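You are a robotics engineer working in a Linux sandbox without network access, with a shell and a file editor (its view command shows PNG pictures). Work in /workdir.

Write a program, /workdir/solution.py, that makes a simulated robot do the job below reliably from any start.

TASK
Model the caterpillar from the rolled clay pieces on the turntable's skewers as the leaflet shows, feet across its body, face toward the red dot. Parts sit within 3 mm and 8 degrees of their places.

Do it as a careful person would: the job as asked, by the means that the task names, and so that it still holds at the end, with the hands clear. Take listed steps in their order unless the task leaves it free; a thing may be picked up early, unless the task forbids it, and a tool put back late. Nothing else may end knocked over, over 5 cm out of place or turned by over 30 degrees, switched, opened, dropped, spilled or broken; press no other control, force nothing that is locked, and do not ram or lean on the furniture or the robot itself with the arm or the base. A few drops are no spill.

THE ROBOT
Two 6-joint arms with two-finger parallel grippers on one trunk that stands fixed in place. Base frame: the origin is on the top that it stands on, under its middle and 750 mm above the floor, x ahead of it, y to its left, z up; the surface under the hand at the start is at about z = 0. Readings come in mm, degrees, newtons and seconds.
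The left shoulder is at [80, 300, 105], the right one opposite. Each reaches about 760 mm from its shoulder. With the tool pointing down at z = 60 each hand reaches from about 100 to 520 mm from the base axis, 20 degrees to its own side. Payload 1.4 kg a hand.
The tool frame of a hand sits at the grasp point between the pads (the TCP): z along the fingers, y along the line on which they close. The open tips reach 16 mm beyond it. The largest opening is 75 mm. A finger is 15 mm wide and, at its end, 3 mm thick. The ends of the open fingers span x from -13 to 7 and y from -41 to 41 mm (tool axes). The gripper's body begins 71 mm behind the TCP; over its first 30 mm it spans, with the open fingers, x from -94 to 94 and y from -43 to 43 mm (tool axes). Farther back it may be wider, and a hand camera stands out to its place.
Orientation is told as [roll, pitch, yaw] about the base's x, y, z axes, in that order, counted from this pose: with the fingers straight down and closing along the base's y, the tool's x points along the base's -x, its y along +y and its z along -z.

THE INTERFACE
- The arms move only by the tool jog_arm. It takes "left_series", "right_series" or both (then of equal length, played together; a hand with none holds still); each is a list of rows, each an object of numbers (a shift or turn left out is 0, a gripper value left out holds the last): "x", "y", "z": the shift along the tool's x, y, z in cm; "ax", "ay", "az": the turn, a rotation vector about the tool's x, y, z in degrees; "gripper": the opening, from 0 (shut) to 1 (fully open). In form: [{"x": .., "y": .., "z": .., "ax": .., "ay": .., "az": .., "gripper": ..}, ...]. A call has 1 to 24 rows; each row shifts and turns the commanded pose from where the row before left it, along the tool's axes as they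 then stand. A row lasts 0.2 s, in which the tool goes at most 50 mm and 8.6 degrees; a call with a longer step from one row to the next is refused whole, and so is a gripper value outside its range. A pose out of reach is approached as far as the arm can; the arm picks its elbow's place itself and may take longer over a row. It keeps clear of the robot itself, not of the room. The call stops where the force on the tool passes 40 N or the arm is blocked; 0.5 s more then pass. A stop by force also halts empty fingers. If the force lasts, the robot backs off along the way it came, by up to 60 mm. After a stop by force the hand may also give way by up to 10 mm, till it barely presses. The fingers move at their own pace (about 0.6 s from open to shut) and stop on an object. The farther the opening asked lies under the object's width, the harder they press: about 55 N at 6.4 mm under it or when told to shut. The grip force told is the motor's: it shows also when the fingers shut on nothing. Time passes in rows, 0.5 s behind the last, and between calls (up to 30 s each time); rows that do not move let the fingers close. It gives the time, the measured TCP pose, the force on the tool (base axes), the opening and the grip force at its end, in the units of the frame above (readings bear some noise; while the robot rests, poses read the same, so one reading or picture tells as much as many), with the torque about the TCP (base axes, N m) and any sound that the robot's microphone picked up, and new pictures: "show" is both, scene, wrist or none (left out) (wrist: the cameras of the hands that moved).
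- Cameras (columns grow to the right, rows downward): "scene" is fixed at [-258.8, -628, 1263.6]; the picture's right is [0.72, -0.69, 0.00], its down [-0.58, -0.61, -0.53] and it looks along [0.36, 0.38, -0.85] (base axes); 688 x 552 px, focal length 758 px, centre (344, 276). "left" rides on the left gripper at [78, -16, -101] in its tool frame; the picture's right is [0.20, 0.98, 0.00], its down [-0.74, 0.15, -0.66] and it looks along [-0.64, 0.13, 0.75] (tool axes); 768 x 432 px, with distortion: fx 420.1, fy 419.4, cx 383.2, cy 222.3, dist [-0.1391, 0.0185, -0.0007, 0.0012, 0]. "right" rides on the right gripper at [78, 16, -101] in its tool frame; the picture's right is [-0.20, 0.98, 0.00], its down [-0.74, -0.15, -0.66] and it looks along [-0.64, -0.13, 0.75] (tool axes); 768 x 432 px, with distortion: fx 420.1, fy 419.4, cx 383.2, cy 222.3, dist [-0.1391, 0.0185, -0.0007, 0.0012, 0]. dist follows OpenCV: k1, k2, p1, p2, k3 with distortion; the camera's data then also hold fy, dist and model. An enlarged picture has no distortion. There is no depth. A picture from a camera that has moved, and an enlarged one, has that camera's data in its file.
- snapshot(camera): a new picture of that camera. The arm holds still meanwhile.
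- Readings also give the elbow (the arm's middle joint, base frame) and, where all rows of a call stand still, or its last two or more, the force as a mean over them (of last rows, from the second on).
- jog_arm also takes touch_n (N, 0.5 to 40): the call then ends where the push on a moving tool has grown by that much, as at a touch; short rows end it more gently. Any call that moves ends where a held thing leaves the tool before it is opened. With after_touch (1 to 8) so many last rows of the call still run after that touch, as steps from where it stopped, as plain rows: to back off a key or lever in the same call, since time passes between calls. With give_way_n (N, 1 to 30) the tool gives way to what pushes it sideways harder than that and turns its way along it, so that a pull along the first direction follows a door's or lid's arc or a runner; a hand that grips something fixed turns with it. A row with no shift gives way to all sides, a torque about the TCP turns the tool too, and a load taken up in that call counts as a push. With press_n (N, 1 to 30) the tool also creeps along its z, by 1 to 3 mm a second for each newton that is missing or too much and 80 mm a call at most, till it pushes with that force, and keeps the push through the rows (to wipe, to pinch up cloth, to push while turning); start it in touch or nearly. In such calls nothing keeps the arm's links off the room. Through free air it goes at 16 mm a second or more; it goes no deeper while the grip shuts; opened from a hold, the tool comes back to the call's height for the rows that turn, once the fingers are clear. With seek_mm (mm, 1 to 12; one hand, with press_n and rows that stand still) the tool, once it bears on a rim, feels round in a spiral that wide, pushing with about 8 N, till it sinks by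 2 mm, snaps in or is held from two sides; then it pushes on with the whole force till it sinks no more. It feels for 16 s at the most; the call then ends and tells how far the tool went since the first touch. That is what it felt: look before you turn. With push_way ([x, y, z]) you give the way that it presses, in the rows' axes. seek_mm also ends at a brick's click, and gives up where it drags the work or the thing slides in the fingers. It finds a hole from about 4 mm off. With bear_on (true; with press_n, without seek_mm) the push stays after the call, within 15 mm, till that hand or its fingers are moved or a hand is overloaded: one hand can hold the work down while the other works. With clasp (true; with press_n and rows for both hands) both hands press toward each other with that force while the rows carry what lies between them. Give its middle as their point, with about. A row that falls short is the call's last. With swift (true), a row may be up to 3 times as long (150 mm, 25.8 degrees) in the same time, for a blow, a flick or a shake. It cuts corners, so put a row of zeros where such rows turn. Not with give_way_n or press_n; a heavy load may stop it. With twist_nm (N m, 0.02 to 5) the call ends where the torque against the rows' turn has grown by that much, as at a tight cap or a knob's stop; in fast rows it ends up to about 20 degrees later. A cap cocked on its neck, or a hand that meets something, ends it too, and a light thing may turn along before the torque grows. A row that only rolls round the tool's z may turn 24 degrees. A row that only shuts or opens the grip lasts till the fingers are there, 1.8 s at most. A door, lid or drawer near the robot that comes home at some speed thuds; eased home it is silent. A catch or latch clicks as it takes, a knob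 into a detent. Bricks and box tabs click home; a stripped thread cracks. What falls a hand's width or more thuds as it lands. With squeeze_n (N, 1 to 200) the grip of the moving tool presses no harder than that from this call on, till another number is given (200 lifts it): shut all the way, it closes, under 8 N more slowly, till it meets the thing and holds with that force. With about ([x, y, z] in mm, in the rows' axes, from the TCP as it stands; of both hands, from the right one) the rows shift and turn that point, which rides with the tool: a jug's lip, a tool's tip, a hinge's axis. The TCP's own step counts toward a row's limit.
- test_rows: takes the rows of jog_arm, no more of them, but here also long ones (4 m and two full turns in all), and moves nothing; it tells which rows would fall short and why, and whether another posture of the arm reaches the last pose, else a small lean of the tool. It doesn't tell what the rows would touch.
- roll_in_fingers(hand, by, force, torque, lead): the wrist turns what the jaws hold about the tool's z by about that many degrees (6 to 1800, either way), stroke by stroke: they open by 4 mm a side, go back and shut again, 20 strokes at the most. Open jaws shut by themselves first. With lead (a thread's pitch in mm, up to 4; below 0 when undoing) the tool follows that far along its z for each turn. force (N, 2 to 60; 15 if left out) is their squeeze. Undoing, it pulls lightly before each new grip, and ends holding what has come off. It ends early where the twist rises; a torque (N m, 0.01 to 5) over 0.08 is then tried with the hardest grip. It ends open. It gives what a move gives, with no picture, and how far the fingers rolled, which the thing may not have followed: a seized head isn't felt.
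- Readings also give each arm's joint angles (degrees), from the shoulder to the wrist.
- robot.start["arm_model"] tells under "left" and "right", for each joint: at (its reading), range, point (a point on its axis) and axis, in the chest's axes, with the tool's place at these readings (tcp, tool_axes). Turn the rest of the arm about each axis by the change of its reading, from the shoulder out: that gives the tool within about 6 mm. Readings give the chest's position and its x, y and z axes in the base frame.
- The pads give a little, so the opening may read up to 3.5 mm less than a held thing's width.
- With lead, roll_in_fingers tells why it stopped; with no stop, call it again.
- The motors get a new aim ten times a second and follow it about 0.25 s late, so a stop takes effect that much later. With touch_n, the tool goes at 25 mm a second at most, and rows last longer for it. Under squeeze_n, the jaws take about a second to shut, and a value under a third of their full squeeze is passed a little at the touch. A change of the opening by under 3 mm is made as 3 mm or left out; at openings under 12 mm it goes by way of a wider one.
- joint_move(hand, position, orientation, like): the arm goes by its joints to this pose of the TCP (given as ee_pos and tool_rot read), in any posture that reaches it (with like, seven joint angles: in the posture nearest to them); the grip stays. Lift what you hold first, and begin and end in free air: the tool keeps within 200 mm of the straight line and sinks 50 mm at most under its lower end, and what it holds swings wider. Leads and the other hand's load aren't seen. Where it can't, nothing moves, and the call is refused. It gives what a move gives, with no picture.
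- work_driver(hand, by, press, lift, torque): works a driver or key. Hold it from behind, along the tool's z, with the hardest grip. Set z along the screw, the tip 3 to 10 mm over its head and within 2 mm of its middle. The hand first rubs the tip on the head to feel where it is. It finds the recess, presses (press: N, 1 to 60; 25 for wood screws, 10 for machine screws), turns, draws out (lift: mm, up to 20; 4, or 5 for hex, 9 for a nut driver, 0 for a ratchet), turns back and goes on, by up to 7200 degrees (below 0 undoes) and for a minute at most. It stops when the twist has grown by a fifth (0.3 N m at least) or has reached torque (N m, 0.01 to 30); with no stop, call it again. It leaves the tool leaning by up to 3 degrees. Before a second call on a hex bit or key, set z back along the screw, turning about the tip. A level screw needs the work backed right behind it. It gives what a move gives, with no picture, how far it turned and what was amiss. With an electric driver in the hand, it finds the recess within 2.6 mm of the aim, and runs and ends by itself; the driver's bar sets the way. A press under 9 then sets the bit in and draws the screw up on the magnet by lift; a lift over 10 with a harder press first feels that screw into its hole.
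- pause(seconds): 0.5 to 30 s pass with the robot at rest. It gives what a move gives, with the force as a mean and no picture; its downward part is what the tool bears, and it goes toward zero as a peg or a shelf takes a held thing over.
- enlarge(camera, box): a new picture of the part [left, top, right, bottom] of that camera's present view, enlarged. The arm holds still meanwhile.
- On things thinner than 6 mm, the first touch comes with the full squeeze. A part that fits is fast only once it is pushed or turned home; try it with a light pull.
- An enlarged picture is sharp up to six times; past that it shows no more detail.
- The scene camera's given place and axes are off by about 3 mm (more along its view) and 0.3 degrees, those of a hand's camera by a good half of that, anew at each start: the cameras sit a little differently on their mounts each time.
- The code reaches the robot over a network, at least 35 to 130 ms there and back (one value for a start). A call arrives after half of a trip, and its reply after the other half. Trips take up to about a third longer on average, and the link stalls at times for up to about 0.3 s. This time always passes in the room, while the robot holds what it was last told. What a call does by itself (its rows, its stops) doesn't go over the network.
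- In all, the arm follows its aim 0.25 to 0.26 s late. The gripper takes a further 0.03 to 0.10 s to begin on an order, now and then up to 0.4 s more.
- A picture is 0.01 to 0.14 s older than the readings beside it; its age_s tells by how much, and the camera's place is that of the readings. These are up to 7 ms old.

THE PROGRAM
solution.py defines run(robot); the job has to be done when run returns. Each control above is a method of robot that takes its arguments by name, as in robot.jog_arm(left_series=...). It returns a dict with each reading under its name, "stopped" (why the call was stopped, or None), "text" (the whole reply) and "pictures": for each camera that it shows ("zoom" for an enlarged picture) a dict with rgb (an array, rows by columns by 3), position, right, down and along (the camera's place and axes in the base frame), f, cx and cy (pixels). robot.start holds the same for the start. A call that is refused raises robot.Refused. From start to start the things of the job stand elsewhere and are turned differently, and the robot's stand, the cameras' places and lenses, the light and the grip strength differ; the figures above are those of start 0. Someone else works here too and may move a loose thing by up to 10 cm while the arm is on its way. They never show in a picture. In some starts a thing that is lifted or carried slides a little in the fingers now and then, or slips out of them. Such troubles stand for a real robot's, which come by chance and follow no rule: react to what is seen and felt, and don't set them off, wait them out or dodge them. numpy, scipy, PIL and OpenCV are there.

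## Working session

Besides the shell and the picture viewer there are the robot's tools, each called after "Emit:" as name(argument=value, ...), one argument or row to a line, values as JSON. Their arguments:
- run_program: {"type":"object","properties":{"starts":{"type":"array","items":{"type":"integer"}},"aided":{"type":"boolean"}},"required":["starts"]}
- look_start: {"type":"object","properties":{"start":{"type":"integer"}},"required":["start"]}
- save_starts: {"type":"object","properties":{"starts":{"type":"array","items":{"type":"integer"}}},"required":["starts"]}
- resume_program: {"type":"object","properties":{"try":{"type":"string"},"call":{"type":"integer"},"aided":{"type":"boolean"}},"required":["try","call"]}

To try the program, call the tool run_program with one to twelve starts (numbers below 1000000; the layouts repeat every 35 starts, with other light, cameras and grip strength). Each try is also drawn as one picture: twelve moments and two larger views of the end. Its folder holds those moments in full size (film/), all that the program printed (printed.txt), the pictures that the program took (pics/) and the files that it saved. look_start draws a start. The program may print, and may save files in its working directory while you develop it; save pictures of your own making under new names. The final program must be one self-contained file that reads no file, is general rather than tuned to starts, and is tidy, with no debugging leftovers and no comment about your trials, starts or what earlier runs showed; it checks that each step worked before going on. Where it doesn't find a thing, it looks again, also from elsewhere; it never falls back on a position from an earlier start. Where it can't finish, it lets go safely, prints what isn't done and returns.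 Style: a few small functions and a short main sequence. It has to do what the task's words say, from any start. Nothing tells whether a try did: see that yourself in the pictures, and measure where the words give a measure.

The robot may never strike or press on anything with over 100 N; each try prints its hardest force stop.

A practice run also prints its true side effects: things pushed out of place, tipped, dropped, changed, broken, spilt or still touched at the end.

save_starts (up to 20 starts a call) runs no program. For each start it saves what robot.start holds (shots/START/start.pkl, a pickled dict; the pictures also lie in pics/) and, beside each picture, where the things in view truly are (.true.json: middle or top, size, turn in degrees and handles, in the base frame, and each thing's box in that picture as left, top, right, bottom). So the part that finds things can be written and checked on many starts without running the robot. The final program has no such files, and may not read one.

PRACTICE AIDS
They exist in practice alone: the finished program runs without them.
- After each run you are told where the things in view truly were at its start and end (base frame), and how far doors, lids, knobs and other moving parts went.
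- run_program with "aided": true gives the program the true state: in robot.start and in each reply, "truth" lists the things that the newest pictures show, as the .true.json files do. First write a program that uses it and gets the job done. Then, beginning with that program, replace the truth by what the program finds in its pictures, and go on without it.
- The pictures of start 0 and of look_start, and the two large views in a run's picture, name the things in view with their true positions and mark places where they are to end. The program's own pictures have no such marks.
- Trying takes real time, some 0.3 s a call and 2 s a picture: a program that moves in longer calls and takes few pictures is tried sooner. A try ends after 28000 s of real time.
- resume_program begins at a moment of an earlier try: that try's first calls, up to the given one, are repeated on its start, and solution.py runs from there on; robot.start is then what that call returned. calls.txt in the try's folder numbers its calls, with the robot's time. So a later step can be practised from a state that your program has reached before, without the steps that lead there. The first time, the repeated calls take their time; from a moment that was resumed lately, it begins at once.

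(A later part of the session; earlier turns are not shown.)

```bash
cd /workdir; head -n 85 runs/005_start0/printed.txt | cut -c1-170 | awk 'NR<32 || NR%1==0' | sed 's/ None$//' ; sed -n '86,125p' runs/005_start0/printed.txt | cut -c1-110
```

```text
/workdir/runs/005_start0 ['.link', 'solution.py', 'printed.txt', 'pics'] 3.13.15 (main, Aug  5 2026, 12:25:43) [GCC 15.3.0] 2
start 0.0 [397.4, 297.1, 117.4] [-0.1, 0.7, 0.1] [0.4, 25.2, 0.0, 75.5, 79.9, 89.9, 0.5] [1.0, -0.9, 0.6]
zero 0.8 [397.5, 296.9, 117.4] [-0.1, 0.7, 0.1] [0.4, 25.2, 0.0, 75.6, 79.9, 89.9, 0.5] [1.4, 0.1, 0.3]
zero 1.6 [397.5, 296.9, 117.4] [-0.1, 0.7, 0.1] [0.4, 25.2, 0.0, 75.6, 79.9, 89.9, 0.5] [0.3, -0.4, 0.4]
zero 2.4 [397.5, 296.9, 117.4] [-0.1, 0.7, 0.1] [0.4, 25.2, 0.0, 75.6, 79.9, 89.9, 0.5] [-0.2, -0.8, -0.9]
t: 2.4
left_ee_pos: [397.5, 296.9, 117.4]
left_tool_rot: [-0.1, 0.7, 0.1]
left_wrist_force: [-0.2, -0.8, -0.9]
left_mean force: [-0.03, -0.1, 0.47]
left_ft_torque: [0.0, 0.0, -0.01]
left_gripper_width: 75.1
left_gripper_force: 0.0
left_joint angles: [0.4, 25.2, 0.0, 75.6, 79.9, 89.9, 0.5]
left_elbow: [192.0, 299.3, 344.0]
right_ee_pos: [202.5, -522.6, 122.1]
right_tool_rot: [-0.6, 0.1, -0.1]
right_wrist_force: [0.8, 0.2, 0.1]
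right_mean force: [0.16, 0.16, 0.14]
right_ft_torque: [-0.06, 0.02, -0.01]
right_gripper_width: 75.1
right_gripper_force: 0.1
right_joint angles: [-49.8, 3.6, 0.0, 101.6, 74.4, 90.5, -49.7]
right_elbow: [84.0, -328.1, 368.9]
left joints allow a turn about the tool's z of: [120.0, -120.0]
chest position: [0.0, -0.0, 105.2]
chest axes: [[1.0, 0.0, 0.0], [0.0, 1.0, 0.0], [0.0, 0.0, 1.0]]
pause 5.0 [397.5, 296.9, 117.4] [-0.1, 0.7, 0.1] [0.4, 25.2, 0.0, 75.6, 79.9, 89.9, 0.5] [0.3, -0.3, -0.6]
x0.1 5.9 [396.5, 297.1, 116.4] [-0.1, 0.9, 0.1] [0.4, 25.2, 0.0, 75.8, 80.0, 89.9, 0.5] [-1.5, 0.1, -0.7]
x0.1 6.7 [396.6, 297.3, 116.6] [-0.1, 0.9, 0.1] [0.4, 25.2, 0.0, 75.8, 79.9, 89.9, 0.5] [0.3, -0.4, 0.3]
x0.1 7.6 [395.7, 297.1, 116.7] [-0.1, 0.9, 0.1] [0.4, 25.0, 0.0, 76.0, 79.9, 89.9, 0.5] [0.5, 0.5, -0.5]
x0.1 8.4 [394.7, 296.9, 116.7] [-0.1, 1.0, 0.1] [0.4, 24.8, 0.0, 76.3, 79.9, 89.9, 0.5] [0.3, -1.0, 0.7]
x0.1 9.2 [393.4, 296.7, 116.5] [-0.1, 1.0, 0.1] [0.4, 24.5, 0.0, 76.7, 79.8, 89.9, 0.5] [1.4, -0.4, 0.7]
x0.1 10.0 [392.0, 296.8, 116.5] [-0.1, 1.1, 0.1] [0.4, 24.2, 0.0, 77.2, 79.6, 89.9, 0.5] [-0.2, -0.9, 0.4]
x0.1 10.8 [390.6, 296.9, 116.6] [-0.1, 1.1, 0.1] [0.4, 23.9, 0.0, 77.7, 79.5, 89.9, 0.5] [0.7, 0.6, 0.0]
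x0.1 11.6 [389.6, 296.2, 116.7] [-0.1, 1.0, 0.0] [0.5, 23.7, 0.0, 78.0, 79.4, 89.9, 0.5] [0.1, 0.6, 1.0]
x-0.1 12.5 [390.0, 297.4, 116.4] [-0.1, 1.1, 0.1] [0.3, 23.7, 0.0, 77.9, 79.4, 89.9, 0.5] [-0.5, -0.1, -0.5]
x-0.1 13.3 [390.0, 297.3, 116.4] [-0.1, 1.1, 0.1] [0.4, 23.7, 0.0, 77.9, 79.4, 89.9, 0.5] [-0.3, 0.3, -0.7]
x-0.1 14.1 [391.3, 297.1, 117.7] [-0.1, 0.8, 0.1] [0.4, 23.8, 0.0, 77.6, 79.4, 89.9, 0.5] [-0.9, -0.4, -0.5]
x-0.1 14.9 [392.5, 297.0, 118.1] [-0.1, 0.6, 0.1] [0.4, 23.9, 0.0, 77.2, 79.4, 89.9, 0.5] [-0.2, -0.2, 0.5]
x-0.1 15.7 [393.5, 297.5, 117.7] [-0.1, 0.7, 0.2] [0.3, 24.2, 0.0, 76.9, 79.6, 89.9, 0.5] [-2.1, 0.3, -1.2]
x-0.1 16.6 [394.9, 296.9, 117.4] [-0.1, 0.6, 0.1] [0.4, 24.4, 0.0, 76.7, 79.5, 89.9, 0.5] [-0.2, -0.1, -0.2]
x-0.1 17.4 [395.8, 296.8, 117.6] [-0.1, 0.5, 0.1] [0.4, 24.6, 0.0, 76.3, 79.6, 89.9, 0.5] [-0.8, 0.2, -1.0]
x-0.1 18.2 [397.1, 296.9, 118.2] [-0.1, 0.5, 0.1] [0.4, 24.9, 0.0, 75.9, 79.7, 89.9, 0.5] [-0.3, -0.5, -0.8]
x-0.1 19.0 [398.3, 296.8, 117.5] [-0.1, 0.4, 0.1] [0.4, 25.1, 0.0, 75.5, 79.7, 89.9, 0.5] [-0.5, 0.1, -0.1]
x-0.1 19.8 [399.5, 296.8, 118.0] [-0.1, 0.4, 0.1] [0.4, 25.5, 0.0, 74.9, 80.0, 89.9, 0.5] [-1.3, -1.0, -0.3]
x-0.1 20.6 [399.6, 296.8, 118.0] [-0.1, 0.4, 0.1] [0.4, 25.5, 0.0, 74.9, 80.0, 89.9, 0.5] [-0.3, -0.1, -0.4]
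x-0.1 21.4 [401.0, 296.6, 117.7] [-0.1, 0.5, 0.0] [0.5, 25.9, 0.0, 74.5, 80.1, 89.9, 0.5] [-0.9, -0.1, 0.3]
x0.1 22.2 [401.4, 296.8, 117.8] [-0.1, 0.3, 0.1] [0.4, 25.8, 0.0, 74.5, 80.0, 89.9, 0.5] [0.9, -0.5, -0.7]
x0.1 23.1 [400.8, 297.1, 117.6] [-0.1, 0.5, 0.1] [0.4, 25.8, 0.0, 74.6, 80.1, 89.9, 0.5] [-0.8, -0.5, 0.0]
x0.1 23.9 [399.9, 296.9, 116.7] [-0.1, 0.7, 0.1] [0.4, 25.8, 0.0, 74.8, 80.1, 89.9, 0.5] [0.8, 1.0, 0.8]
x0.1 24.8 [398.5, 296.5, 116.6] [-0.1, 0.8, 0.0] [0.5, 25.6, 0.0, 75.2, 80.0, 89.9, 0.5] [2.1, 0.3, -0.1]
y0.1 25.6 [397.9, 297.6, 116.3] [-0.1, 1.0, 0.2] [0.3, 25.6, 0.0, 75.3, 80.0, 89.9, 0.4] [0.2, -0.5, 1.3]
y0.1 26.4 [397.9, 298.0, 116.3] [-0.1, 1.0, 0.2] [0.2, 25.6, 0.0, 75.4, 80.0, 89.9, 0.4] [0.9, -0.3, -0.1]
y0.1 27.3 [397.5, 299.2, 116.1] [-0.1, 1.0, 0.2] [0.1, 25.5, 0.0, 75.5, 80.0, 89.9, 0.3] [0.7, 0.3, 1.1]
y0.1 28.1 [397.1, 299.6, 115.9] [-0.1, 1.0, 0.2] [0.0, 25.5, 0.0, 75.5, 80.0, 89.9, 0.2] [-1.2, 0.6, 1.2]
y0.1 29.1 [397.4, 300.9, 116.2] [-0.1, 0.9, 0.2] [-0.2, 25.4, 0.0, 75.5, 80.0, 89.9, 0.0] [2.3, -0.4, 0.4]
y0.1 29.9 [397.2, 300.8, 116.1] [-0.1, 1.0, 0.2] [-0.2, 25.5, 0.0, 75.5, 80.0, 89.9, 0.0] [-0.4, -1.0, -0.2]
y0.1 30.8 [397.4, 302.4, 116.0] [-0.1, 1.0, 0.2] [-0.5, 25.5, 0.0, 75.5, 80.0, 89.9, -0.2] [0.7, -0.4, 0.5]
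y0.1 31.6 [397.2, 304.4, 116.3] [-0.1, 1.0, 0.2] [-0.7, 25.5, 0.0, 75.5, 80.1, 89.9, -0.5] [0.0, 0.6, -0.4]
y-0.1 32.4 [397.4, 304.0, 116.2] [-0.1, 1.0, 0.2] [-0.7, 25.5, 0.0, 75.5, 80.0, 89.9, -0.5] [-0.1, 0.0, 0.9]
y-0.1 33.2 [397.4, 303.3, 116.1] [-0.1, 1.0, 0.1] [-0.6, 25.5, 0.0, 75.5, 80.0, 89.9, -0.5] [0.2, 0.6, -0.5]
y-0.1 34.0 [397.5, 302.5, 116.2] [-0.1, 1.0, 0.0] [-0.5, 25.5, 0.0, 75.5, 80.0, 89.9, -0.4] [0.2, -0.8, -0.3]
y-0.1 34.8 [397.5, 302.1, 116.2] [-0.1, 1.0, 0.0] [-0.4, 25.5, 0.0, 75.5, 80.0, 89.9, -0.4] [-0.1, -0.4, -0.5]
y-0.1 35.9 [397.6, 301.6, 116.0] [-0.1, 1.0, 0.0] [-0.3, 25.5, 0.0, 75.5, 80.0, 89.9, -0.3] [0.9, 1.1, -0.2]
y-0.1 36.7 [397.5, 300.9, 116.3] [-0.1, 1.0, 0.0] [-0.2, 25.5, 0.0, 75.5, 80.0, 89.9, -0.2] [0.3, 0.5, -0.1]
y-0.1 37.5 [397.3, 299.1, 116.2] [-0.1, 0.9, 0.0] [0.1, 25.4, 0.0, 75.5, 80.0, 89.9, 0.1] [0.7, 0.1, 1.2]
y-0.1 38.3 [397.2, 298.3, 116.4] [-0.1, 1.0, 0.0] [0.2, 25.4, 0.0, 75.5, 80.0, 89.9, 0.2] [0.1, -0.4, 0.0]
y-0.1 39.1 [397.2, 297.6, 116.0] [-0.1, 1.0, 0.0] [0.3, 25.5, 0.0, 75.5, 80.0, 89.9, 0.3] [0.7, -0.5, -0.1]
y-0.1 39.9 [397.4, 296.1, 116.2] [-0.1, 0.9, 0.1] [0.5, 25.4, 0.0, 75.5, 80.0, 89.9, 0.5] [0.3, -0.3, 0.0]
y-0.1 40.7 [397.0, 295.2, 116.0] [-0.1, 1.0, 0.0] [0.7, 25.4, 0.0, 75.5, 80.0, 89.9, 0.7] [0.0, 0.6, -1.1]
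y-0.1 41.5 [397.3, 294.0, 116.2] [-0.1, 1.0, 0.1] [0.8, 25.4, 0.0, 75.5, 80.0, 89.9, 0.9] [0.5, 0.6, 0.3]
y0.1 42.3 [397.3, 295.3, 116.2] [-0.1, 1.0, 0.2] [0.6, 25.4, 0.0, 75.5, 80.0, 89.9, 0.8] [-0.7, -0.4, 0.0]
y0.1 43.2 [397.4, 295.1, 116.2] [-0.1, 1.0, 0.2] [0.7, 25.4, 0.0, 75.5, 80.0, 89.9, 0.8] [-0.3, 0.5, 1.1]
y0.1 44.0 [397.4, 295.5, 116.2] [-0.1, 1.0, 0.2] [0.6, 25.4, 0.0, 75.5, 80.0, 89.9, 0.8] [-1.2, 0.7, -0.9]
y0.1 44.8 [397.4, 295.7, 116.2] [-0.1, 0.9, 0.2] [0.5, 25.4, 0.0, 75.5, 80.0, 89.9, 0.7] [0.1, 0.0, 0.8]
z0.1 45.6 [397.3, 295.7, 116.1] [-0.1, 0.9, 0.2] [0.5, 25.4, 0.0, 75.5, 80.0, 89.9, 0.7] [0.6, 0.0, 0.5]
z0.1 46.4 [398.0, 296.5, 115.5] [-0.1, 0.8, 0.2] [0.5, 25.5, 0.0, 75.7, 79.7, 89.9, 0.7] [-0.1, -0.6, 0.1]
z0.1 47.2 [397.7, 296.3, 114.5] [-0.1, 0.9, 0.1] [0.5, 25.5, 0.0, 75.9, 79.5, 89.9, 0.7] [-0.5, 0.3, 0.6]
z0.1 48.0 [396.8, 296.5, 112.7] [-0.1, 1.0, 0.2] [0.4, 25.4, 0.0, 76.4, 79.3, 89.9, 0.6] [-0.1, 0.5, -0.2]
z0.1 48.8 [397.5, 295.8, 112.3] [-0.1, 0.9, 0.1] [0.6, 25.4, 0.0, 76.5, 79.0, 89.9, 0.7] [0.5, 0.2, 2.0]
z0.1 49.6 [397.3, 296.4, 110.7] [-0.1, 1.0, 0.2] [0.5, 25.4, 0.0, 76.8, 78.8, 89.9, 0.6] [1.2, -0.4, -0.1]
z0.1 50.4 [397.1, 296.4, 110.3] [-0.1, 1.0, 0.2] [0.5, 25.4, 0.0, 77.0, 78.6, 89.9, 0.6] [2.0, -1.0, 0.5]
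z0.1 51.2 [397.6, 296.4, 109.0] [-0.1, 0.9, 0.2] [0.4, 25.4, 0.0, 77.2, 78.3, 89.9, 0.6] [1.1, -0.2, 0.2]
z-0.1 52.0 [397.3, 296.6, 109.3] [-0.1, 1.0, 0.2] [0.4, 25.4, 0.0, 77.2, 78.4, 89.9, 0.6] [1.4, -0.1, 0.9]
z-0.1 52.8 [397.2, 296.1, 109.2] [-0.1, 1.0, 0.2] [0.5, 25.4, 0.0, 77.2, 78.4, 89.9, 0.6] [-0.4, 0.1, 0.7] Non
z-0.1 53.6 [397.4, 296.6, 109.9] [-0.1, 1.0, 0.2] [0.4, 25.4, 0.0, 77.0, 78.6, 89.9, 0.6] [0.3, 0.8, -0.8] Non
z-0.1 54.4 [397.0, 296.6, 110.3] [-0.1, 1.1, 0.2] [0.4, 25.4, 0.0, 77.0, 78.7, 89.9, 0.6] [-0.4, -0.1, -1.2] N
z-0.1 55.2 [397.5, 296.5, 111.9] [-0.1, 0.9, 0.2] [0.4, 25.4, 0.0, 76.5, 79.0, 89.9, 0.6] [-1.3, -0.7, -0.9] N
z-0.1 56.0 [397.3, 296.5, 112.9] [-0.1, 0.9, 0.2] [0.5, 25.4, 0.0, 76.4, 79.2, 89.9, 0.6] [-0.1, -0.8, -0.4] N
z-0.1 57.0 [396.6, 296.7, 113.4] [-0.1, 1.1, 0.2] [0.4, 25.3, 0.0, 76.3, 79.4, 89.9, 0.6] [0.2, -0.6, -1.2] No
z-0.1 57.8 [396.8, 296.5, 113.3] [-0.1, 1.0, 0.2] [0.4, 25.4, 0.0, 76.3, 79.4, 89.9, 0.6] [0.7, -0.2, -0.8] No
z-0.1 58.6 [397.1, 296.4, 116.0] [-0.1, 0.9, 0.2] [0.5, 25.3, 0.0, 75.7, 79.9, 89.9, 0.6] [-0.1, 0.7, 0.2] Non
z-0.1 59.4 [397.3, 296.0, 117.5] [-0.1, 0.8, 0.1] [0.5, 25.3, 0.0, 75.4, 80.1, 89.9, 0.7] [1.2, 0.2, 1.5] None
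z-0.1 60.2 [397.4, 297.0, 117.9] [-0.1, 0.9, 0.2] [0.4, 25.4, 0.0, 75.2, 80.3, 89.9, 0.6] [-1.3, -1.0, -0.3] N
z-0.1 61.0 [397.8, 297.0, 119.6] [-0.1, 0.7, 0.2] [0.4, 25.3, 0.0, 74.9, 80.5, 89.9, 0.6] [1.3, 0.0, 0.1] None
z0.1 61.8 [397.6, 296.6, 119.6] [-0.1, 0.8, 0.2] [0.4, 25.4, 0.0, 74.9, 80.6, 89.9, 0.6] [0.3, 0.0, 0.4] None
z0.1 62.6 [397.8, 296.6, 119.4] [-0.1, 0.7, 0.2] [0.4, 25.4, 0.0, 74.9, 80.5, 89.9, 0.6] [0.6, -0.7, 0.4] None
z0.1 63.4 [397.7, 296.4, 119.0] [-0.1, 0.7, 0.2] [0.5, 25.4, 0.0, 74.9, 80.4, 89.9, 0.6] [-0.3, 0.7, -0.2] Non
z0.1 64.2 [396.7, 296.6, 116.8] [-0.1, 1.1, 0.2] [0.4, 25.4, 0.0, 75.5, 80.2, 89.9, 0.6] [-1.4, 0.1, -0.4] Non
x3 65.0 [368.4, 297.2, 117.6] [-0.1, 0.9, 0.2] [0.4, 18.6, 0.0, 84.7, 77.6, 89.9, 0.6] [1.3, 0.1, 0.6] None
zero 65.8 [368.0, 296.8, 117.4] [-0.1, 1.0, 0.1] [0.4, 18.6, 0.0, 84.7, 77.7, 89.9, 0.6] [1.8, -0.1, 0.3] None
x-3 66.6 [396.2, 296.6, 117.0] [-0.1, 0.5, 0.2] [0.4, 24.8, 0.0, 76.3, 79.5, 89.9, 0.6] [-2.1, 0.4, -0.3] None
zero 67.4 [396.7, 296.5, 117.0] [-0.1, 0.4, 0.2] [0.4, 24.7, 0.0, 76.3, 79.4, 89.9, 0.6] [-1.4, 0.8, -0.3] Non
x-3 68.2 [426.9, 296.7, 116.9] [-0.1, 0.5, 0.2] [0.4, 32.6, 0.0, 64.4, 83.4, 89.9, 0.6] [-1.6, -0.4, 0.0] None
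zero 69.0 [427.4, 296.6, 117.0] [-0.1, 0.3, 0.2] [0.4, 32.6, 0.0, 64.4, 83.3, 89.9, 0.6] [-1.0, -0.6, -0.5] No
x3 70.0 [398.2, 296.1, 115.9] [-0.1, 1.0, 0.1] [0.5, 25.7, 0.0, 75.3, 80.0, 89.9, 0.6] [1.7, 1.1, 0.0] None
zero 70.8 [397.5, 296.6, 115.6] [-0.1, 1.1, 0.2] [0.4, 25.7, 0.0, 75.4, 80.0, 89.9, 0.6] [0.9, 0.7, 0.8] None
y3 71.6 [396.7, 326.1, 115.3] [-0.2, 1.2, 0.2] [-4.0, 25.8, 0.0, 75.3, 80.1, 89.9, -3.8] [-0.9, 0.2, -0.9] Non
zero 72.4 [397.0, 326.5, 115.3] [-0.2, 1.1, 0.3] [-4.1, 25.8, 0.0, 75.3, 80.1, 89.9, -3.8] [-0.5, 0.0, -0.4] N
y-3 73.2 [398.1, 298.7, 115.5] [-0.1, 1.0, 0.1] [0.1, 25.6, 0.0, 75.4, 79.9, 89.9, 0.2] [0.9, -0.1, 0.4] None
zero 74.0 [397.9, 298.3, 115.4] [-0.1, 1.0, 0.0] [0.2, 25.7, 0.0, 75.4, 79.9, 89.9, 0.2] [1.1, 0.2, 0.6] None
y-3 74.8 [397.4, 268.2, 116.1] [-0.1, 0.8, 0.0] [4.7, 25.6, 0.0, 75.2, 79.9, 89.8, 4.7] [-2.4, 0.5, -1.1] None
zero 75.6 [397.5, 267.9, 116.4] [-0.1, 0.8, 0.0] [4.7, 25.6, 0.0, 75.2, 79.9, 89.8, 4.7] [-0.1, 0.3, -0.3] Non
y3 76.4 [398.9, 295.6, 116.0] [-0.1, 0.8, 0.2] [0.6, 25.7, 0.0, 75.2, 79.9, 89.8, 0.7] [-1.3, -0.2, -0.2] None
zero 77.2 [398.9, 295.9, 116.2] [-0.1, 0.8, 0.3] [0.5, 25.7, 0.0, 75.2, 79.9, 89.9, 0.8] [0.4, -1.0, 0.8] None
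z3 78.0 [397.9, 296.0, 87.1] [-0.1, 0.9, 0.3] [0.5, 25.6, 0.0, 81.9, 73.4, 89.9, 0.8] [1.8, -0.2, 1.0] None
zero 78.8 [397.7, 295.8, 87.1] [-0.1, 1.0, 0.2] [0.5, 25.6, 0.0, 81.9, 73.4, 89.9, 0.8] [0.6, 0.1, 0.5] None
z-3 79.7 [397.3, 296.1, 113.5] [-0.1, 1.0, 0.2] [0.5, 25.5, 0.0, 76.0, 79.5, 89.9, 0.7] [-1.1, -0.1, -0.1] Non
zero 80.5 [397.6, 296.1, 113.6] [-0.1, 1.0, 0.2] [0.5, 25.5, 0.0, 76.0, 79.4, 89.9, 0.7] [-0.5, 0.1, 0.3] None
z-3 81.2 [397.4, 296.2, 147.8] [-0.1, 0.2, 0.2] [0.5, 25.7, 0.0, 67.8, 86.8, 89.9, 0.7] [-0.9, 0.1, -1.3] None
zero 82.0 [397.8, 296.4, 148.4] [-0.1, 0.1, 0.2] [0.4, 25.7, 0.0, 67.7, 86.8, 89.9, 0.6] [0.2, -0.6, -0.8] Non
z3 82.9 [397.5, 296.6, 116.0] [-0.1, 1.1, 0.2] [0.4, 25.6, 0.0, 75.3, 80.1, 89.9, 0.6] [1.5, -0.3, 1.1] None
zero 83.7 [397.2, 296.7, 115.8] [-0.1, 1.2, 0.2] [0.4, 25.7, 0.0, 75.3, 80.2, 89.9, 0.6] [0.8, 0.0, 1.2] None
real 44.69935584068298
```

```bash
cd /workdir; cat > /tmp/c.py <<'EOF'
import pickle,numpy as np
from scipy.spatial.transform import Rotation as Rot
np.set_printoptions(precision=3,suppress=True,linewidth=200)
for s in (0,1,9,34):
  d=pickle.load(open(f'shots/{s}/start.pkl','rb'))
  for side in ('left','right'):
    m=d['arm_model'][side]
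    P=np.array(m['point']);A=np.array(m['axis']);at=np.array(m['at'])
    ref=np.array([0,0,0,90,90,90,0.])
    R=np.eye(3);t=np.zeros(3);out=[]
    for i in range(7):
        if i==2: continue
        out.append((R@P[i]+t,R@A[i]))
        Q=Rot.from_rotvec(A[i]*np.radians(ref[i]-at[i])).as_matrix()
        t=R@(P[i]-Q@P[i])+t;R=R@Q
    if s in(0,):
        for p,a in out: print(side,p,a)
    print(s,side,R@np.array(m['tcp'])+t,(R@np.array(m['tool_axes']).T).T.ravel(),d['chest position'],m['range'][0],m['range'][6])
    c=d['pictures'][side]
    T=np.array(m['tool_axes'])
    print('    cam',T@(c['position']-d[side+'_ee_pos']),T@c['right'],T@c['down'],T@c['along'],c['f'],c['fy'],c['cx'],c['cy'],c['dist'],c['rgb'].shape)
for s in range(35):
  d=pickle.load(open(f'shots/{s}/start.pkl','rb'))
  c=d['pictures']['left'];m=d['arm_model']['left'];T=np.array(m['tool_axes'])
  c2=d['pictures']['right']
  if s%3==0: print(s,T@(c['position']-d['left_ee_pos']),T@c['along'],c['f'],c2['f'],c['dist'][:2],c['rgb'].shape,d['pictures']['scene']['f'],d['pictures']['scene']['rgb'].shape,'dist' in d['pictures']['scene'])
EOF
python3 /tmp/c.py
```

```text
left [ 60.  300.  -40.9] [ 0.  0. -1.]
left [ 80.001 299.926   0.   ] [0. 1. 0.]
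left [ 79.983 299.934 264.064] [0. 1. 0.]
left [324.984 299.917 324.105] [0. 1. 0.]
left [364.491 299.96  250.083] [ 1. -0.  0.]
left [324.919 299.989 214.796] [-0.  0.  1.]
0 left [280.919 299.968  83.748] [-1. -0. -0. -0.  1. -0.  0. -0. -1.] [0.0, -0.0, 105.2] [-148.0, 173.0] [-118.0, 118.0]
    cam [  77.567  -16.656 -100.622] [ 0.204  0.979 -0.   ] [-0.739  0.154 -0.656] [-0.642  0.134  0.755] 420.1 419.4 383.2 222.3 [-0.139  0.018 -0.001  0.001  0.   ] (432, 768, 3)
right [  60.  -300.   -40.9] [0. 0. 1.]
right [  80.012 -300.012    0.   ] [-0.  1.  0.]
right [  80.008 -299.976  264.009] [-0.  1. -0.]
right [ 325.026 -299.955  324.076] [-0.  1. -0.]
right [ 364.497 -299.979  250.077] [-1. -0.  0.]
right [ 325.011 -299.958  214.772] [-0. -0. -1.]
0 right [ 280.984 -299.95    83.707] [-1. -0.  0.  0.  1. -0. -0. -0. -1.] [0.0, -0.0, 105.2] [-148.0, 173.0] [-118.0, 118.0]
    cam [  78.285   16.204 -100.871] [-0.202  0.979  0.   ] [-0.739 -0.153 -0.656] [-0.643 -0.133  0.754] 420.1 419.4 383.2 222.3 [-0.139  0.018 -0.001  0.001  0.   ] (432, 768, 3)
1 left [281.015 300.006  83.702] [-1. -0.  0. -0.  1.  0. -0.  0. -1.] [-0.1, 0.1, 104.9] [-148.0, 173.0] [-118.0, 118.0]
    cam [  78.182  -16.253 -100.522] [0.202 0.979 0.   ] [-0.738  0.153 -0.657] [-0.644  0.133  0.754] 420.1 419.4 383.2 222.3 [-0.139  0.018 -0.001  0.001  0.   ] (432, 768, 3)
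1 right [ 281.051 -300.007   83.767] [-1. -0. -0. -0.  1.  0.  0.  0. -1.] [-0.1, 0.1, 104.9] [-148.0, 173.0] [-118.0, 118.0]
    cam [  77.28    16.706 -100.804] [-0.203  0.979 -0.   ] [-0.738 -0.153 -0.657] [-0.644 -0.134  0.754] 420.1 419.4 383.2 222.3 [-0.139  0.018 -0.001  0.001  0.   ] (432, 768, 3)
9 left [280.966 300.02   83.7  ] [-1. -0.  0.  0.  1.  0. -0. -0. -1.] [-0.2, 0.0, 105.0] [-148.0, 173.0] [-118.0, 118.0]
    cam [  78.303  -16.151 -100.932] [0.202 0.979 0.   ] [-0.738  0.152 -0.657] [-0.644  0.132  0.754] 420.1 419.4 383.2 222.3 [-0.139  0.018 -0.001  0.001  0.   ] (432, 768, 3)
9 right [ 280.971 -300.047   83.658] [-1.  0.  0.  0.  1. -0. -0.  0. -1.] [-0.2, 0.0, 105.0] [-148.0, 173.0] [-118.0, 118.0]
    cam [  77.866   16.491 -100.621] [-0.204  0.979  0.   ] [-0.738 -0.154 -0.657] [-0.644 -0.134  0.754] 420.1 419.4 383.2 222.3 [-0.139  0.018 -0.001  0.001  0.   ] (432, 768, 3)
34 left [280.995 299.985  83.722] [-1.  0.  0.  0.  1.  0. -0.  0. -1.] [-0.0, 0.1, 105.0] [-148.0, 173.0] [-118.0, 118.0]
    cam [  76.866  -15.454 -100.674] [0.204 0.979 0.   ] [-0.739  0.154 -0.656] [-0.642  0.133  0.755] 420.1 419.4 383.2 222.3 [-0.139  0.018 -0.001  0.001  0.   ] (432, 768, 3)
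34 right [ 281.024 -299.904   83.781] [-1. -0. -0. -0.  1. -0.  0.  0. -1.] [-0.0, 0.1, 105.0] [-148.0, 173.0] [-118.0, 118.0]
    cam [  77.78    15.425 -100.641] [-0.202  0.979  0.001] [-0.74  -0.152 -0.655] [-0.642 -0.133  0.755] 420.1 419.4 383.2 222.3 [-0.139  0.018 -0.001  0.001  0.   ] (432, 768, 3)
0 [  77.567  -16.656 -100.622] [-0.642  0.134  0.755] 420.1 420.1 [-0.139  0.018] (432, 768, 3) 758.3 (552, 688, 3) False
3 [  76.95   -16.243 -100.639] [-0.643  0.134  0.754] 420.1 420.1 [-0.139  0.018] (432, 768, 3) 646.9 (552, 688, 3) False
6 [  78.082  -16.212 -100.563] [-0.644  0.133  0.753] 420.1 420.1 [-0.139  0.018] (432, 768, 3) 758.3 (552, 688, 3) False
9 [  78.303  -16.151 -100.932] [-0.644  0.132  0.754] 420.1 420.1 [-0.139  0.018] (432, 768, 3) 611.4 (552, 688, 3) False
12 [  78.04   -16.575 -100.898] [-0.644  0.135  0.753] 420.1 420.1 [-0.139  0.018] (432, 768, 3) 596.1 (552, 688, 3) False
15 [  77.836  -15.437 -100.282] [-0.643  0.132  0.754] 420.1 420.1 [-0.139  0.018] (432, 768, 3) 758.3 (552, 688, 3) False
18 [  77.525  -15.165 -100.767] [-0.643  0.133  0.754] 420.1 420.1 [-0.139  0.018] (432, 768, 3) 758.3 (552, 688, 3) False
21 [  78.342  -16.485 -100.922] [-0.642  0.133  0.755] 420.1 420.1 [-0.139  0.018] (432, 768, 3) 758.3 (552, 688, 3) False
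24 [  77.11   -16.488 -100.731] [-0.642  0.133  0.755] 420.1 420.1 [-0.139  0.018] (432, 768, 3) 695.4 (552, 688, 3) False
27 [  77.231  -16.877 -100.783] [-0.644  0.133  0.753] 420.1 420.1 [-0.139  0.018] (432, 768, 3) 758.3 (552, 688, 3) False
30 [  77.579  -17.081 -100.33 ] [-0.644  0.133  0.753] 420.1 420.1 [-0.139  0.018] (432, 768, 3) 758.3 (552, 688, 3) False
33 [  78.582  -16.592 -100.578] [-0.643  0.133  0.754] 420.1 420.1 [-0.139  0.018] (432, 768, 3) 758.3 (552, 688, 3) False
```

```bash
mkdir -p /workdir/dev; cd /workdir/dev; cat > kin.py <<'EOF'
import numpy as np, cv2, pickle
from scipy.spatial.transform import Rotation as Rot
np.set_printoptions(precision=2,suppress=True,linewidth=200)
R0=np.diag([-1.,1.,-1.])
SIGN={'left':1,'right':-1}
def rot(axis,deg):
    v=np.asarray(axis,float); return Rot.from_rotvec(v/np.linalg.norm(v)*np.radians(deg)).as_matrix()
X,Y,Z=np.eye(3)
def pose(p,R):
    T=np.eye(4);T[:3,:3]=R;T[:3,3]=p;return T
def rpy(r,p,y): return Rot.from_euler('xyz',[r,p,y],degrees=True).as_matrix()@R0
def inv(T): return pose(-T[:3,:3].T@T[:3,3],T[:3,:3].T)
def ik(side,T):
    R=T[:3,:3];W=T[:3,3]-166.4*R[:,2]-44*R[:,0]
    b=np.array([60,300*SIGN[side],105.])
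    th=np.arctan2(W[1]-b[1],W[0]-b[0])
    Rl=rot(Z,-np.degrees(th))@R
    z=Rl[:,2]
    de=np.arcsin(np.clip(z[1],-1,1)); ph=np.arctan2(-z[0],-z[2])
    r=np.hypot(*(W-b)[:2])-20+74*np.sin(ph); h=W[2]-105+74*np.cos(ph)
    c=(r*r+h*h-264**2-252.24**2)/(2*264*252.24)
    if abs(c)>1: return None
    g=np.arccos(c); q2=np.degrees(np.arctan2(r,h)-np.arctan2(252.24*np.sin(g),264+252.24*np.cos(g)))
    q3=np.degrees(g)+13.76; q4=np.degrees(ph)-q2-q3+180
    M=rot(X,-np.degrees(de))@rot(Y,-np.degrees(ph))@Rl@R0
    return np.array([np.degrees(th),q2,q3,q4,np.degrees(de),np.degrees(np.arctan2(M[1,0],M[0,0]))])
def fk(side,q):
    R=rot(Z,q[0]);p=np.array([60,300*SIGN[side],105.])+R@[20,0,0]
    R=R@rot(Y,q[1]);p=p+R@[0,0,264]
    R=R@rot(Y,q[2]-90);p=p+R@[245,0,60]
    R=R@rot(Y,q[3]-90);p=p+R@[0,0,-74]
    R=R@rot(X,q[4])@rot(Z,q[5])@R0
    return pose(p+R@[44,0,166.4],R)
LO=np.array([-148,-88,2,-88,-88,-118.]);HI=np.array([148,118,175,88,88,118.])
def ok(q,m=3): return q is not None and (q>LO+m).all() and (q<HI-m).all()
def read(r,side): return pose(r[side+'_ee_pos'],rpy(*r[side+'_tool_rot']))
def campose(c): return pose(c['position'],np.array([c['right'],c['down'],c['along']]).T)
def proj(c,P):
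    P=np.atleast_2d(P).astype(float);T=inv(campose(c));Q=P@T[:3,:3].T+T[:3,3]
    K=np.array([[c['f'],0,c['cx']],[0,c.get('fy',c['f']),c['cy']],[0,0,1]])
    return cv2.projectPoints(Q,np.zeros(3),np.zeros(3),K,np.array(c.get('dist',np.zeros(5)),float))[0][:,0]
class Bot:
    def __init__(s,robot):
        s.robot=robot;s.r=robot.start;s.log=[];s.truth=robot.start.get('truth');s.n=0
        s.mount={a:inv(read(s.r,a))@campose(s.r['pictures'][a]) for a in SIGN} if 'left' in s.r.get('pictures',{}) else None
    def call(s,name,**k):
        r=getattr(s.robot,name)(**k);s.n+=1
        if 'left_ee_pos' in r: s.r=r
        if r.get('truth'): s.truth=r['truth']
        e={a:b for a,b in r.items() if a not in('pictures','text')}
        e['pics']={c:{a:b for a,b in p.items() if a!='rgb'} for c,p in r.get('pictures',{}).items()}
        e['call']=name;e['args']=k;e['n']=s.n;e['last']={a:b for a,b in s.r.items() if a not in('pictures','text','truth')}
        s.log.append(e)
        return r
    def save(s): pickle.dump(s.log,open('log.pkl','wb'))
    def T(s,side): return read(s.r,side)
    def rows(s,Ts,grip=None):
        out=[]
        for A,B in zip(Ts[:-1],Ts[1:]):
            D=inv(A)@B;w=Rot.from_matrix(D[:3,:3]).as_rotvec(degrees=True)
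            out.append(dict(zip(('x','y','z','ax','ay','az'),map(float,[*(D[:3,3]/10),*w]))))
            if grip is not None: out[-1]['gripper']=float(grip)
        return out
    def path(s,side,T,step=35,turn=6,joint=False):
        A=s.T(side);D=inv(A)@T;w=Rot.from_matrix(D[:3,:3]).as_rotvec()
        n=int(max(np.linalg.norm(D[:3,3])/step,np.degrees(np.linalg.norm(w))/turn))+1
        if not joint: return [A@pose(D[:3,3]*t,Rot.from_rotvec(w*t).as_matrix()) for t in np.linspace(0,1,n+1)]
        qa,qb=ik(side,A),ik(side,T)
        while True:
            Ts=[fk(side,qa+(qb-qa)*t) for t in np.linspace(0,1,n+1)]
            rr=np.array([list(r.values()) for r in s.rows(Ts)])
            if np.linalg.norm(rr[:,:3],axis=1).max()*10<step*1.2 and np.linalg.norm(rr[:,3:],axis=1).max()<turn*1.2: return Ts
            n+=1
    def move(s,side,T,step=35,turn=6,joint=False,grip=None,fix=0,**k):
        if not ok(ik(side,T),0): print('UNREACHABLE',side,T[:3,3],ik(side,T))
        rows=s.rows(s.path(side,T,step,turn,joint),grip)
        for i in range(0,len(rows),24):
            r=s.call('jog_arm',**{side+'_series':rows[i:i+24]},**k)
            if r['stopped']: print('STOP',r['stopped']);return r
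        for i in range(fix):
            if np.linalg.norm(s.T(side)[:3,3]-T[:3,3])<0.6: break
            r=s.move(side,T)
        return r
    def grip(s,side,g,**k): return s.call('jog_arm',**{side+'_series':[{'gripper':float(g)}]},**k)
    def snap(s,cam): 
        s.pic=s.call('snapshot',camera=cam)['pictures'][cam];return s.pic
    def zoom(s,cam,uv,w):
        W,H=(688,552) if cam=='scene' else (768,432)
        h=w*H/W;u=np.clip(uv[0],w/2,W-w/2);v=np.clip(uv[1],h/2,H-h/2)
        return s.call('enlarge',camera=cam,box=[int(u-w/2),int(v-h/2),int(u+w/2),int(v+h/2)])['pictures']['zoom']
    def things(s,name): return [t for t in s.truth if name in t['name']]
EOF
python3 - <<'EOF'
import sys;sys.path.insert(0,'/workdir/dev')
from kin import *
d=pickle.load(open('/workdir/shots/0/start.pkl','rb'))
for s in SIGN:
    q=ik(s,read(d,s));print(q,d[s+'_joint angles'],fk(s,q)-read(d,s))
# reach map: smallest forward tilt that's reachable, vs radius & height
for z in (15,30,60,100,140,180,220,260):
    out=[]
    for r in range(100,720,50):
        good=[t for t in range(-60,100,5) if ok(ik('right',pose([60+r,-300,z],rot(Y,-t)@R0)))]
        out.append(f'{good[0]:3d}..{good[-1]:2d}' if good else '   -   ')
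    print(z,' '.join(out))
print('  ',' '.join(f'{r:7d}' for r in range(100,720,50)))
EOF
```

```text
[-0.38 25.21 75.5  79.98 -0.11  0.48] [0.4, 25.2, 0.0, 75.5, 79.9, 89.9, 0.5] [[-0.  0.  0. -0.]
 [ 0.  0. -0.  0.]
 [-0. -0. -0.  0.]
 [ 0.  0.  0.  0.]]
[-49.8    3.6  101.54  74.47  -0.46  49.7 ] [-49.8, 3.6, 0.0, 101.6, 74.4, 90.5, -49.7] [[-0. -0. -0.  0.]
 [-0.  0.  0. -0.]
 [ 0.  0. -0.  0.]
 [ 0.  0.  0.  0.]]
15 -60..35 -55..45 -40..50 -35..55 -25..60 -15..75 -10..80   0..80  10..85  20..90  35..95  45..95  55..95
30 -60..35 -50..50 -40..55 -30..55 -20..65 -15..80  -5..80   0..85  10..85  25..90  35..95  45..95  60..95
60 -50..40 -40..50 -30..65 -25..65 -15..70 -10..80  -5..85   5..85  15..90  25..95  35..95  45..95  60..95
100 -20..45 -20..55 -20..65 -15..75 -10..75  -5..85   0..90  10..90  20..95  30..95  40..95  50..95  65..95
140   5..50  -5..60  -5..70  -5..85   0..85   5..95  10..95  15..95  25..95  35..95  45..95  55..95  65..95
180  25..50  10..70   5..80   5..95  10..95  10..95  15..95  20..95  30..95  40..95  50..95  60..95  70..95
220  35..50  25..75  20..85  15..95  15..95  20..95  20..95  30..95  35..95  45..95  55..95  65..95  75..95
260  45..50  35..75  30..95  25..95  25..95  25..95  30..95  35..95  40..95  50..95  60..95  70..95  80..95
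       100     150     200     250     300     350     400     450     500     550     600     650     700
```

```bash
cd /workdir; cat > /tmp/main.py <<'EOF'
def best_pose(side,P,off):
    b=np.array([60,300*SIGN[side]]);az=np.degrees(np.arctan2(P[1]-b[1],P[0]-b[0]))
    for t in range(0,60,5):
        R=rot(Z,az)@rot(Y,-t)@R0
        T=pose(P-R@off,R)
        if ok(ik(side,T)) and ok(ik(side,pose(T[:3,3]+[0,0,20],R))): return T
def run(robot):
    b=Bot(robot)
    lf=[t for t in b.truth if 'turntable' in t['name']][0]['centre']
    c=robot.start['pictures']['scene']
    seen=set()
    for t in sorted(b.truth,key=lambda t:-t['tilt']):
        key=(t['name'],t['tilt']>100)
        if key in seen or 'turntable' in t['name'] or 'board' in t['name'] or 'leaflet' in t['name']: continue
        P=np.array(t['centre']);side='left' if any(k in t['name'] for k in('feet','ball')) else 'right'
        if np.hypot(P[0]-60,P[1]-300*SIGN[side])>480 or P[0]>480 or P[0]<150: continue
        T=best_pose(side,P,np.array([10,0,75]))
        if T is None: continue
        seen.add(key)
        b.move(side,T,joint=True)
        p=b.snap(side);uv=proj(p,P)[0]
        z=b.zoom(side,uv,260)
        cv2.imwrite(f"close_{t['name'].replace(' ','_')}_{t['tilt']}.png",z['rgb'][:,:,::-1])
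        print(t,uv)
    for side in SIGN: b.move(side,fk(side,[70*SIGN[side],0,100,80,0,0]),joint=True)
    for y in (-140,0,140):
        for h in (70,190):
            uv=proj(c,[500+h*0.5,lf[1]+36+y,h])[0]
            b.zoom('scene',uv,114)
    b.zoom('scene',proj(c,[lf[0],lf[1],60])[0],170)
    b.zoom('scene',proj(c,b.T('left')[:3,3]+[0,0,100])[0],200)
    b.zoom('scene',proj(c,b.T('right')[:3,3]+[0,0,100])[0],200)
    b.save()
EOF
cat dev/kin.py /tmp/main.py > solution.py
```

```text
(no output)
```

Emit:
run_program(
  starts=[19,18,3],
  aided=true,
)

```text
start 19: the program ran to its end; ended at 24 s after 38 calls; force stops 0; side effects: none; picture: runs/006_start19/film.png
truly, at the start (base frame, mm): modelling turntable middle [371.0, -15.0, 74.0], turned -90.0 degrees; pair of clay feet middle [350.0, 208.0, 17.0], turned -125.0 degrees; pair of clay feet middle [357.0, 394.0, 13.0], turned -43.0 degrees; red clay ball middle [439.0, 306.0, 32.0], turned -11.0 degrees; yellow clay bobble middle [427.0, -227.0, 19.0], turned 9.0 degrees; pair of clay feet middle [640.0, 230.0, 7.0], turned 70.0 degrees; cream clay ball middle [283.0, 295.0, 29.0], turned 106.0 degrees; yellow clay bobble middle [195.0, -289.0, 19.0], turned -46.0 degrees; pair of clay feet middle [188.0, 401.0, 12.0], turned -151.0 degrees; brown clay ball middle [436.0, 362.0, 25.0], turned -2.0 degrees; yellow clay bobble middle [157.0, -238.0, 9.0], turned -116.0 degrees; blue clay collar middle [416.0, -172.0, 16.0], turned -85.0 degrees; green clay head middle [480.0, -310.0, 35.0], turned -112.0 degrees; red clay feeler middle [405.0, -367.0, 16.0], turned 73.0 degrees; red clay feeler middle [410.0, -324.0, 16.0], turned -92.0 degrees; caterpillar ware board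 middle [351.0, -15.0, 12.0], turned -90.0 degrees
truly, at the end (base frame, mm): modelling turntable middle [371.0, -15.0, 74.0], turned -90.0 degrees; pair of clay feet middle [350.0, 208.0, 17.0], turned -125.0 degrees; grey clay ball middle [250.0, 414.0, 24.0], turned -155.0 degrees; pair of clay feet middle [357.0, 394.0, 13.0], turned -43.0 degrees; red clay ball middle [439.0, 306.0, 32.0], turned -11.0 degrees; yellow clay bobble middle [427.0, -227.0, 19.0], turned 9.0 degrees; pair of clay feet middle [640.0, 230.0, 7.0], turned 70.0 degrees; cream clay ball middle [283.0, 295.0, 29.0], turned 106.0 degrees; yellow clay bobble middle [195.0, -289.0, 19.0], turned -46.0 degrees; pair of clay feet middle [188.0, 401.0, 12.0], turned -151.0 degrees; brown clay ball middle [436.0, 362.0, 25.0], turned -2.0 degrees; yellow clay bobble middle [157.0, -238.0, 9.0], turned -116.0 degrees; blue clay collar middle [416.0, -172.0, 16.0], turned -85.0 degrees; green clay head middle [480.0, -310.0, 35.0], turned -112.0 degrees; red clay feeler middle [405.0, -367.0, 16.0], turned 73.0 degrees; red clay feeler middle [410.0, -324.0, 16.0], turned -92.0 degrees
{'name': 'yellow clay bobble', 'centre': [157.0, -238.0, 9.0], 'size': [21.0, 21.0, 18.0], 'yaw': -116.0, 'tilt': 180, 'foot_top_z': [0.0, 18.0]} [374.14  74.1 ]
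{'name': 'red clay feeler', 'centre': [405.0, -367.0, 16.0], 'size': [17.0, 16.0, 46.0], 'yaw': 73.0, 'tilt': 81, 'foot_top_z': [2.0, 30.0]} [390.73  78.66]
{'name': 'pair of clay feet', 'centre': [357.0, 394.0, 13.0], 'size': [20.0, 53.0, 13.0], 'yaw': -43.0, 'tilt': 23, 'foot_top_z': [-3.0, 29.0]} [387.46  76.39]
{'name': 'red clay ball', 'centre': [439.0, 306.0, 32.0], 'size': [46.0, 46.0, 44.0], 'yaw': -11.0, 'tilt': 0, 'foot_top_z': [10.0, 54.0]} [382.82  70.56]
{'name': 'yellow clay bobble', 'centre': [427.0, -227.0, 19.0], 'size': [21.0, 21.0, 18.0], 'yaw': 9.0, 'tilt': 0, 'foot_top_z': [10.0, 28.0]} [374.86  84.48]
{'name': 'cream clay ball', 'centre': [283.0, 295.0, 29.0], 'size': [40.0, 40.0, 37.0], 'yaw': 106.0, 'tilt': 0, 'foot_top_z': [10.0, 47.0]} [390.09  81.44]
{'name': 'brown clay ball', 'centre': [436.0, 362.0, 25.0], 'size': [34.0, 34.0, 31.0], 'yaw': -2.0, 'tilt': 0, 'foot_top_z': [10.0, 41.0]} [395.37  74.98]
{'name': 'blue clay collar', 'centre': [416.0, -172.0, 16.0], 'size': [40.0, 40.0, 11.0], 'yaw': -85.0, 'tilt': 0, 'foot_top_z': [10.0, 21.0]} [379.05  67.72]
{'name': 'green clay head', 'centre': [480.0, -310.0, 35.0], 'size': [51.0, 49.0, 50.0], 'yaw': -112.0, 'tilt': 0, 'foot_top_z': [10.0, 60.0]} [375.58  78.24]

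start 18: the program ran to its end; ended at 21 s after 35 calls; force stops 0; side effects: none; picture: runs/006_start18/film.png
truly, at the start (base frame, mm): modelling turntable middle [369.0, -117.0, 74.0], turned -89.0 degrees; pair of clay feet middle [194.0, 187.0, 17.0], turned -144.0 degrees; grey clay ball middle [378.0, 151.0, 34.0], turned 90.0 degrees; pair of clay feet middle [243.0, 290.0, 11.0], turned 81.0 degrees; red clay ball middle [528.0, 167.0, 22.0], turned -177.0 degrees; yellow clay bobble middle [324.0, -373.0, 19.0], turned 58.0 degrees; pair of clay feet middle [301.0, 139.0, 17.0], turned 156.0 degrees; cream clay ball middle [404.0, 250.0, 29.0], turned 91.0 degrees; yellow clay bobble middle [225.0, -376.0, 19.0], turned -1.0 degrees; pair of clay feet middle [462.0, 262.0, 17.0], turned 18.0 degrees; brown clay ball middle [365.0, 345.0, 15.0], turned 166.0 degrees; yellow clay bobble middle [461.0, -416.0, 19.0], turned -51.0 degrees; blue clay collar middle [417.0, -509.0, 16.0], turned 124.0 degrees; green clay head middle [439.0, -334.0, 35.0], turned 48.0 degrees; red clay feeler middle [320.0, -430.0, 16.0], turned 172.0 degrees; red clay feeler middle [181.0, -478.0, 6.0], turned 131.0 degrees
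truly, at the end (base frame, mm): modelling turntable middle [369.0, -117.0, 74.0], turned -89.0 degrees; pair of clay feet middle [194.0, 187.0, 17.0], turned -144.0 degrees; grey clay ball middle [378.0, 151.0, 34.0], turned 90.0 degrees; pair of clay feet middle [243.0, 290.0, 11.0], turned 81.0 degrees; red clay ball middle [528.0, 167.0, 22.0], turned -177.0 degrees; pair of clay feet middle [301.0, 139.0, 17.0], turned 156.0 degrees; cream clay ball middle [404.0, 250.0, 29.0], turned 91.0 degrees; yellow clay bobble middle [225.0, -376.0, 19.0], turned -1.0 degrees; pair of clay feet middle [462.0, 262.0, 17.0], turned 18.0 degrees; brown clay ball middle [365.0, 345.0, 15.0], turned 166.0 degrees; yellow clay bobble middle [461.0, -416.0, 19.0], turned -51.0 degrees; blue clay collar middle [417.0, -509.0, 16.0], turned 124.0 degrees; red clay feeler middle [320.0, -430.0, 16.0], turned 172.0 degrees; red clay feeler middle [181.0, -478.0, 6.0], turned 131.0 degrees
{'name': 'brown clay ball', 'centre': [365.0, 345.0, 15.0], 'size': [34.0, 34.0, 31.0], 'yaw': 166.0, 'tilt': 180, 'foot_top_z': [0.0, 31.0]} [387.7  76.5]
{'name': 'red clay feeler', 'centre': [320.0, -430.0, 16.0], 'size': [17.0, 16.0, 46.0], 'yaw': 172.0, 'tilt': 81, 'foot_top_z': [4.0, 27.0]} [374.65  74.47]
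{'name': 'pair of clay feet', 'centre': [243.0, 290.0, 11.0], 'size': [20.0, 53.0, 13.0], 'yaw': 81.0, 'tilt': 42, 'foot_top_z': [-3.0, 25.0]} [384.36  73.32]
{'name': 'grey clay ball', 'centre': [378.0, 151.0, 34.0], 'size': [50.0, 50.0, 48.0], 'yaw': 90.0, 'tilt': 0, 'foot_top_z': [10.0, 58.0]} [392.01  76.5 ]
{'name': 'yellow clay bobble', 'centre': [324.0, -373.0, 19.0], 'size': [21.0, 21.0, 18.0], 'yaw': 58.0, 'tilt': 0, 'foot_top_z': [10.0, 28.0]} [381.12  75.44]
{'name': 'cream clay ball', 'centre': [404.0, 250.0, 29.0], 'size': [40.0, 40.0, 37.0], 'yaw': 91.0, 'tilt': 0, 'foot_top_z': [10.0, 47.0]} [388.71  80.58]
{'name': 'blue clay collar', 'centre': [417.0, -509.0, 16.0], 'size': [40.0, 40.0, 11.0], 'yaw': 124.0, 'tilt': 0, 'foot_top_z': [10.0, 21.0]} [375.81  71.2 ]
{'name': 'green clay head', 'centre': [439.0, -334.0, 35.0], 'size': [51.0, 49.0, 50.0], 'yaw': 48.0, 'tilt': 0, 'foot_top_z': [10.0, 60.0]} [377.48  71.82]

start 3: the program ran to its end; ended at 18 s after 26 calls; force stops 0; side effects: none; picture: runs/006_start3/film.png
truly, at the start (base frame, mm): modelling turntable middle [376.0, -256.0, 74.0], turned -90.0 degrees; pair of clay feet middle [360.0, 48.0, 17.0], turned 155.0 degrees; grey clay ball middle [306.0, 284.0, 25.0], turned 9.0 degrees; pair of clay feet middle [204.0, 140.0, 17.0], turned 118.0 degrees; red clay ball middle [481.0, 107.0, 32.0], turned 162.0 degrees; yellow clay bobble middle [319.0, -471.0, 19.0], turned -77.0 degrees; pair of clay feet middle [190.0, 39.0, 15.0], turned -78.0 degrees; cream clay ball middle [65.0, -48.0, 19.0], turned 60.0 degrees; yellow clay bobble middle [431.0, -558.0, 19.0], turned 177.0 degrees; pair of clay feet middle [283.0, -58.0, 17.0], turned 53.0 degrees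; brown clay ball middle [507.0, 5.0, 25.0], turned 101.0 degrees; yellow clay bobble middle [313.0, -606.0, 19.0], turned -171.0 degrees; blue clay collar middle [197.0, -167.0, 16.0], turned -148.0 degrees; green clay head middle [120.0, -514.0, 24.0], turned 24.0 degrees; red clay feeler middle [387.0, -564.0, 16.0], turned 70.0 degrees; red clay feeler middle [381.0, -642.0, 16.0], turned -128.0 degrees
truly, at the end (base frame, mm): modelling turntable middle [343.0, -141.0, 74.0], turned -97.0 degrees; pair of clay feet middle [340.0, 139.0, 17.0], turned 154.0 degrees; grey clay ball middle [306.0, 284.0, 25.0], turned 9.0 degrees; red clay ball middle [462.0, 197.0, 32.0], turned 161.0 degrees; yellow clay bobble middle [289.0, -378.0, 19.0], turned -78.0 degrees; pair of clay feet middle [165.0, 71.0, 7.0], turned 0.0 degrees; cream clay ball middle [65.0, -48.0, 19.0], turned 60.0 degrees; yellow clay bobble middle [400.0, -468.0, 19.0], turned 176.0 degrees; pair of clay feet middle [261.0, 35.0, 17.0], turned 52.0 degrees; brown clay ball middle [486.0, 94.0, 25.0], turned 100.0 degrees; yellow clay bobble middle [281.0, -513.0, 19.0], turned -172.0 degrees; blue clay collar middle [173.0, -73.0, 16.0], turned -149.0 degrees; green clay head middle [120.0, -514.0, 24.0], turned 24.0 degrees; red clay feeler middle [356.0, -472.0, 16.0], turned 70.0 degrees; red clay feeler middle [349.0, -552.0, 16.0], turned -130.0 degrees; caterpillar ware board middle [330.0, -162.0, 12.0], turned -91.0 degrees
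{'name': 'red clay feeler', 'centre': [387.0, -564.0, 16.0], 'size': [17.0, 16.0, 46.0], 'yaw': 70.0, 'tilt': 81, 'foot_top_z': [4.0, 27.0]} [380.23  76.27]
{'name': 'grey clay ball', 'centre': [306.0, 284.0, 25.0], 'size': [50.0, 50.0, 48.0], 'yaw': 9.0, 'tilt': 32, 'foot_top_z': [-11.0, 60.0]} [389.1   74.64]
{'name': 'pair of clay feet', 'centre': [190.0, 39.0, 15.0], 'size': [20.0, 53.0, 13.0], 'yaw': -78.0, 'tilt': 22, 'foot_top_z': [-2.0, 31.0]} [387.8   86.52]
{'name': 'yellow clay bobble', 'centre': [319.0, -471.0, 19.0], 'size': [21.0, 21.0, 18.0], 'yaw': -77.0, 'tilt': 0, 'foot_top_z': [10.0, 28.0]} [381.01  78.76]
{'name': 'blue clay collar', 'centre': [197.0, -167.0, 16.0], 'size': [40.0, 40.0, 11.0], 'yaw': -148.0, 'tilt': 0, 'foot_top_z': [10.0, 21.0]} [415.98  39.2 ]
```

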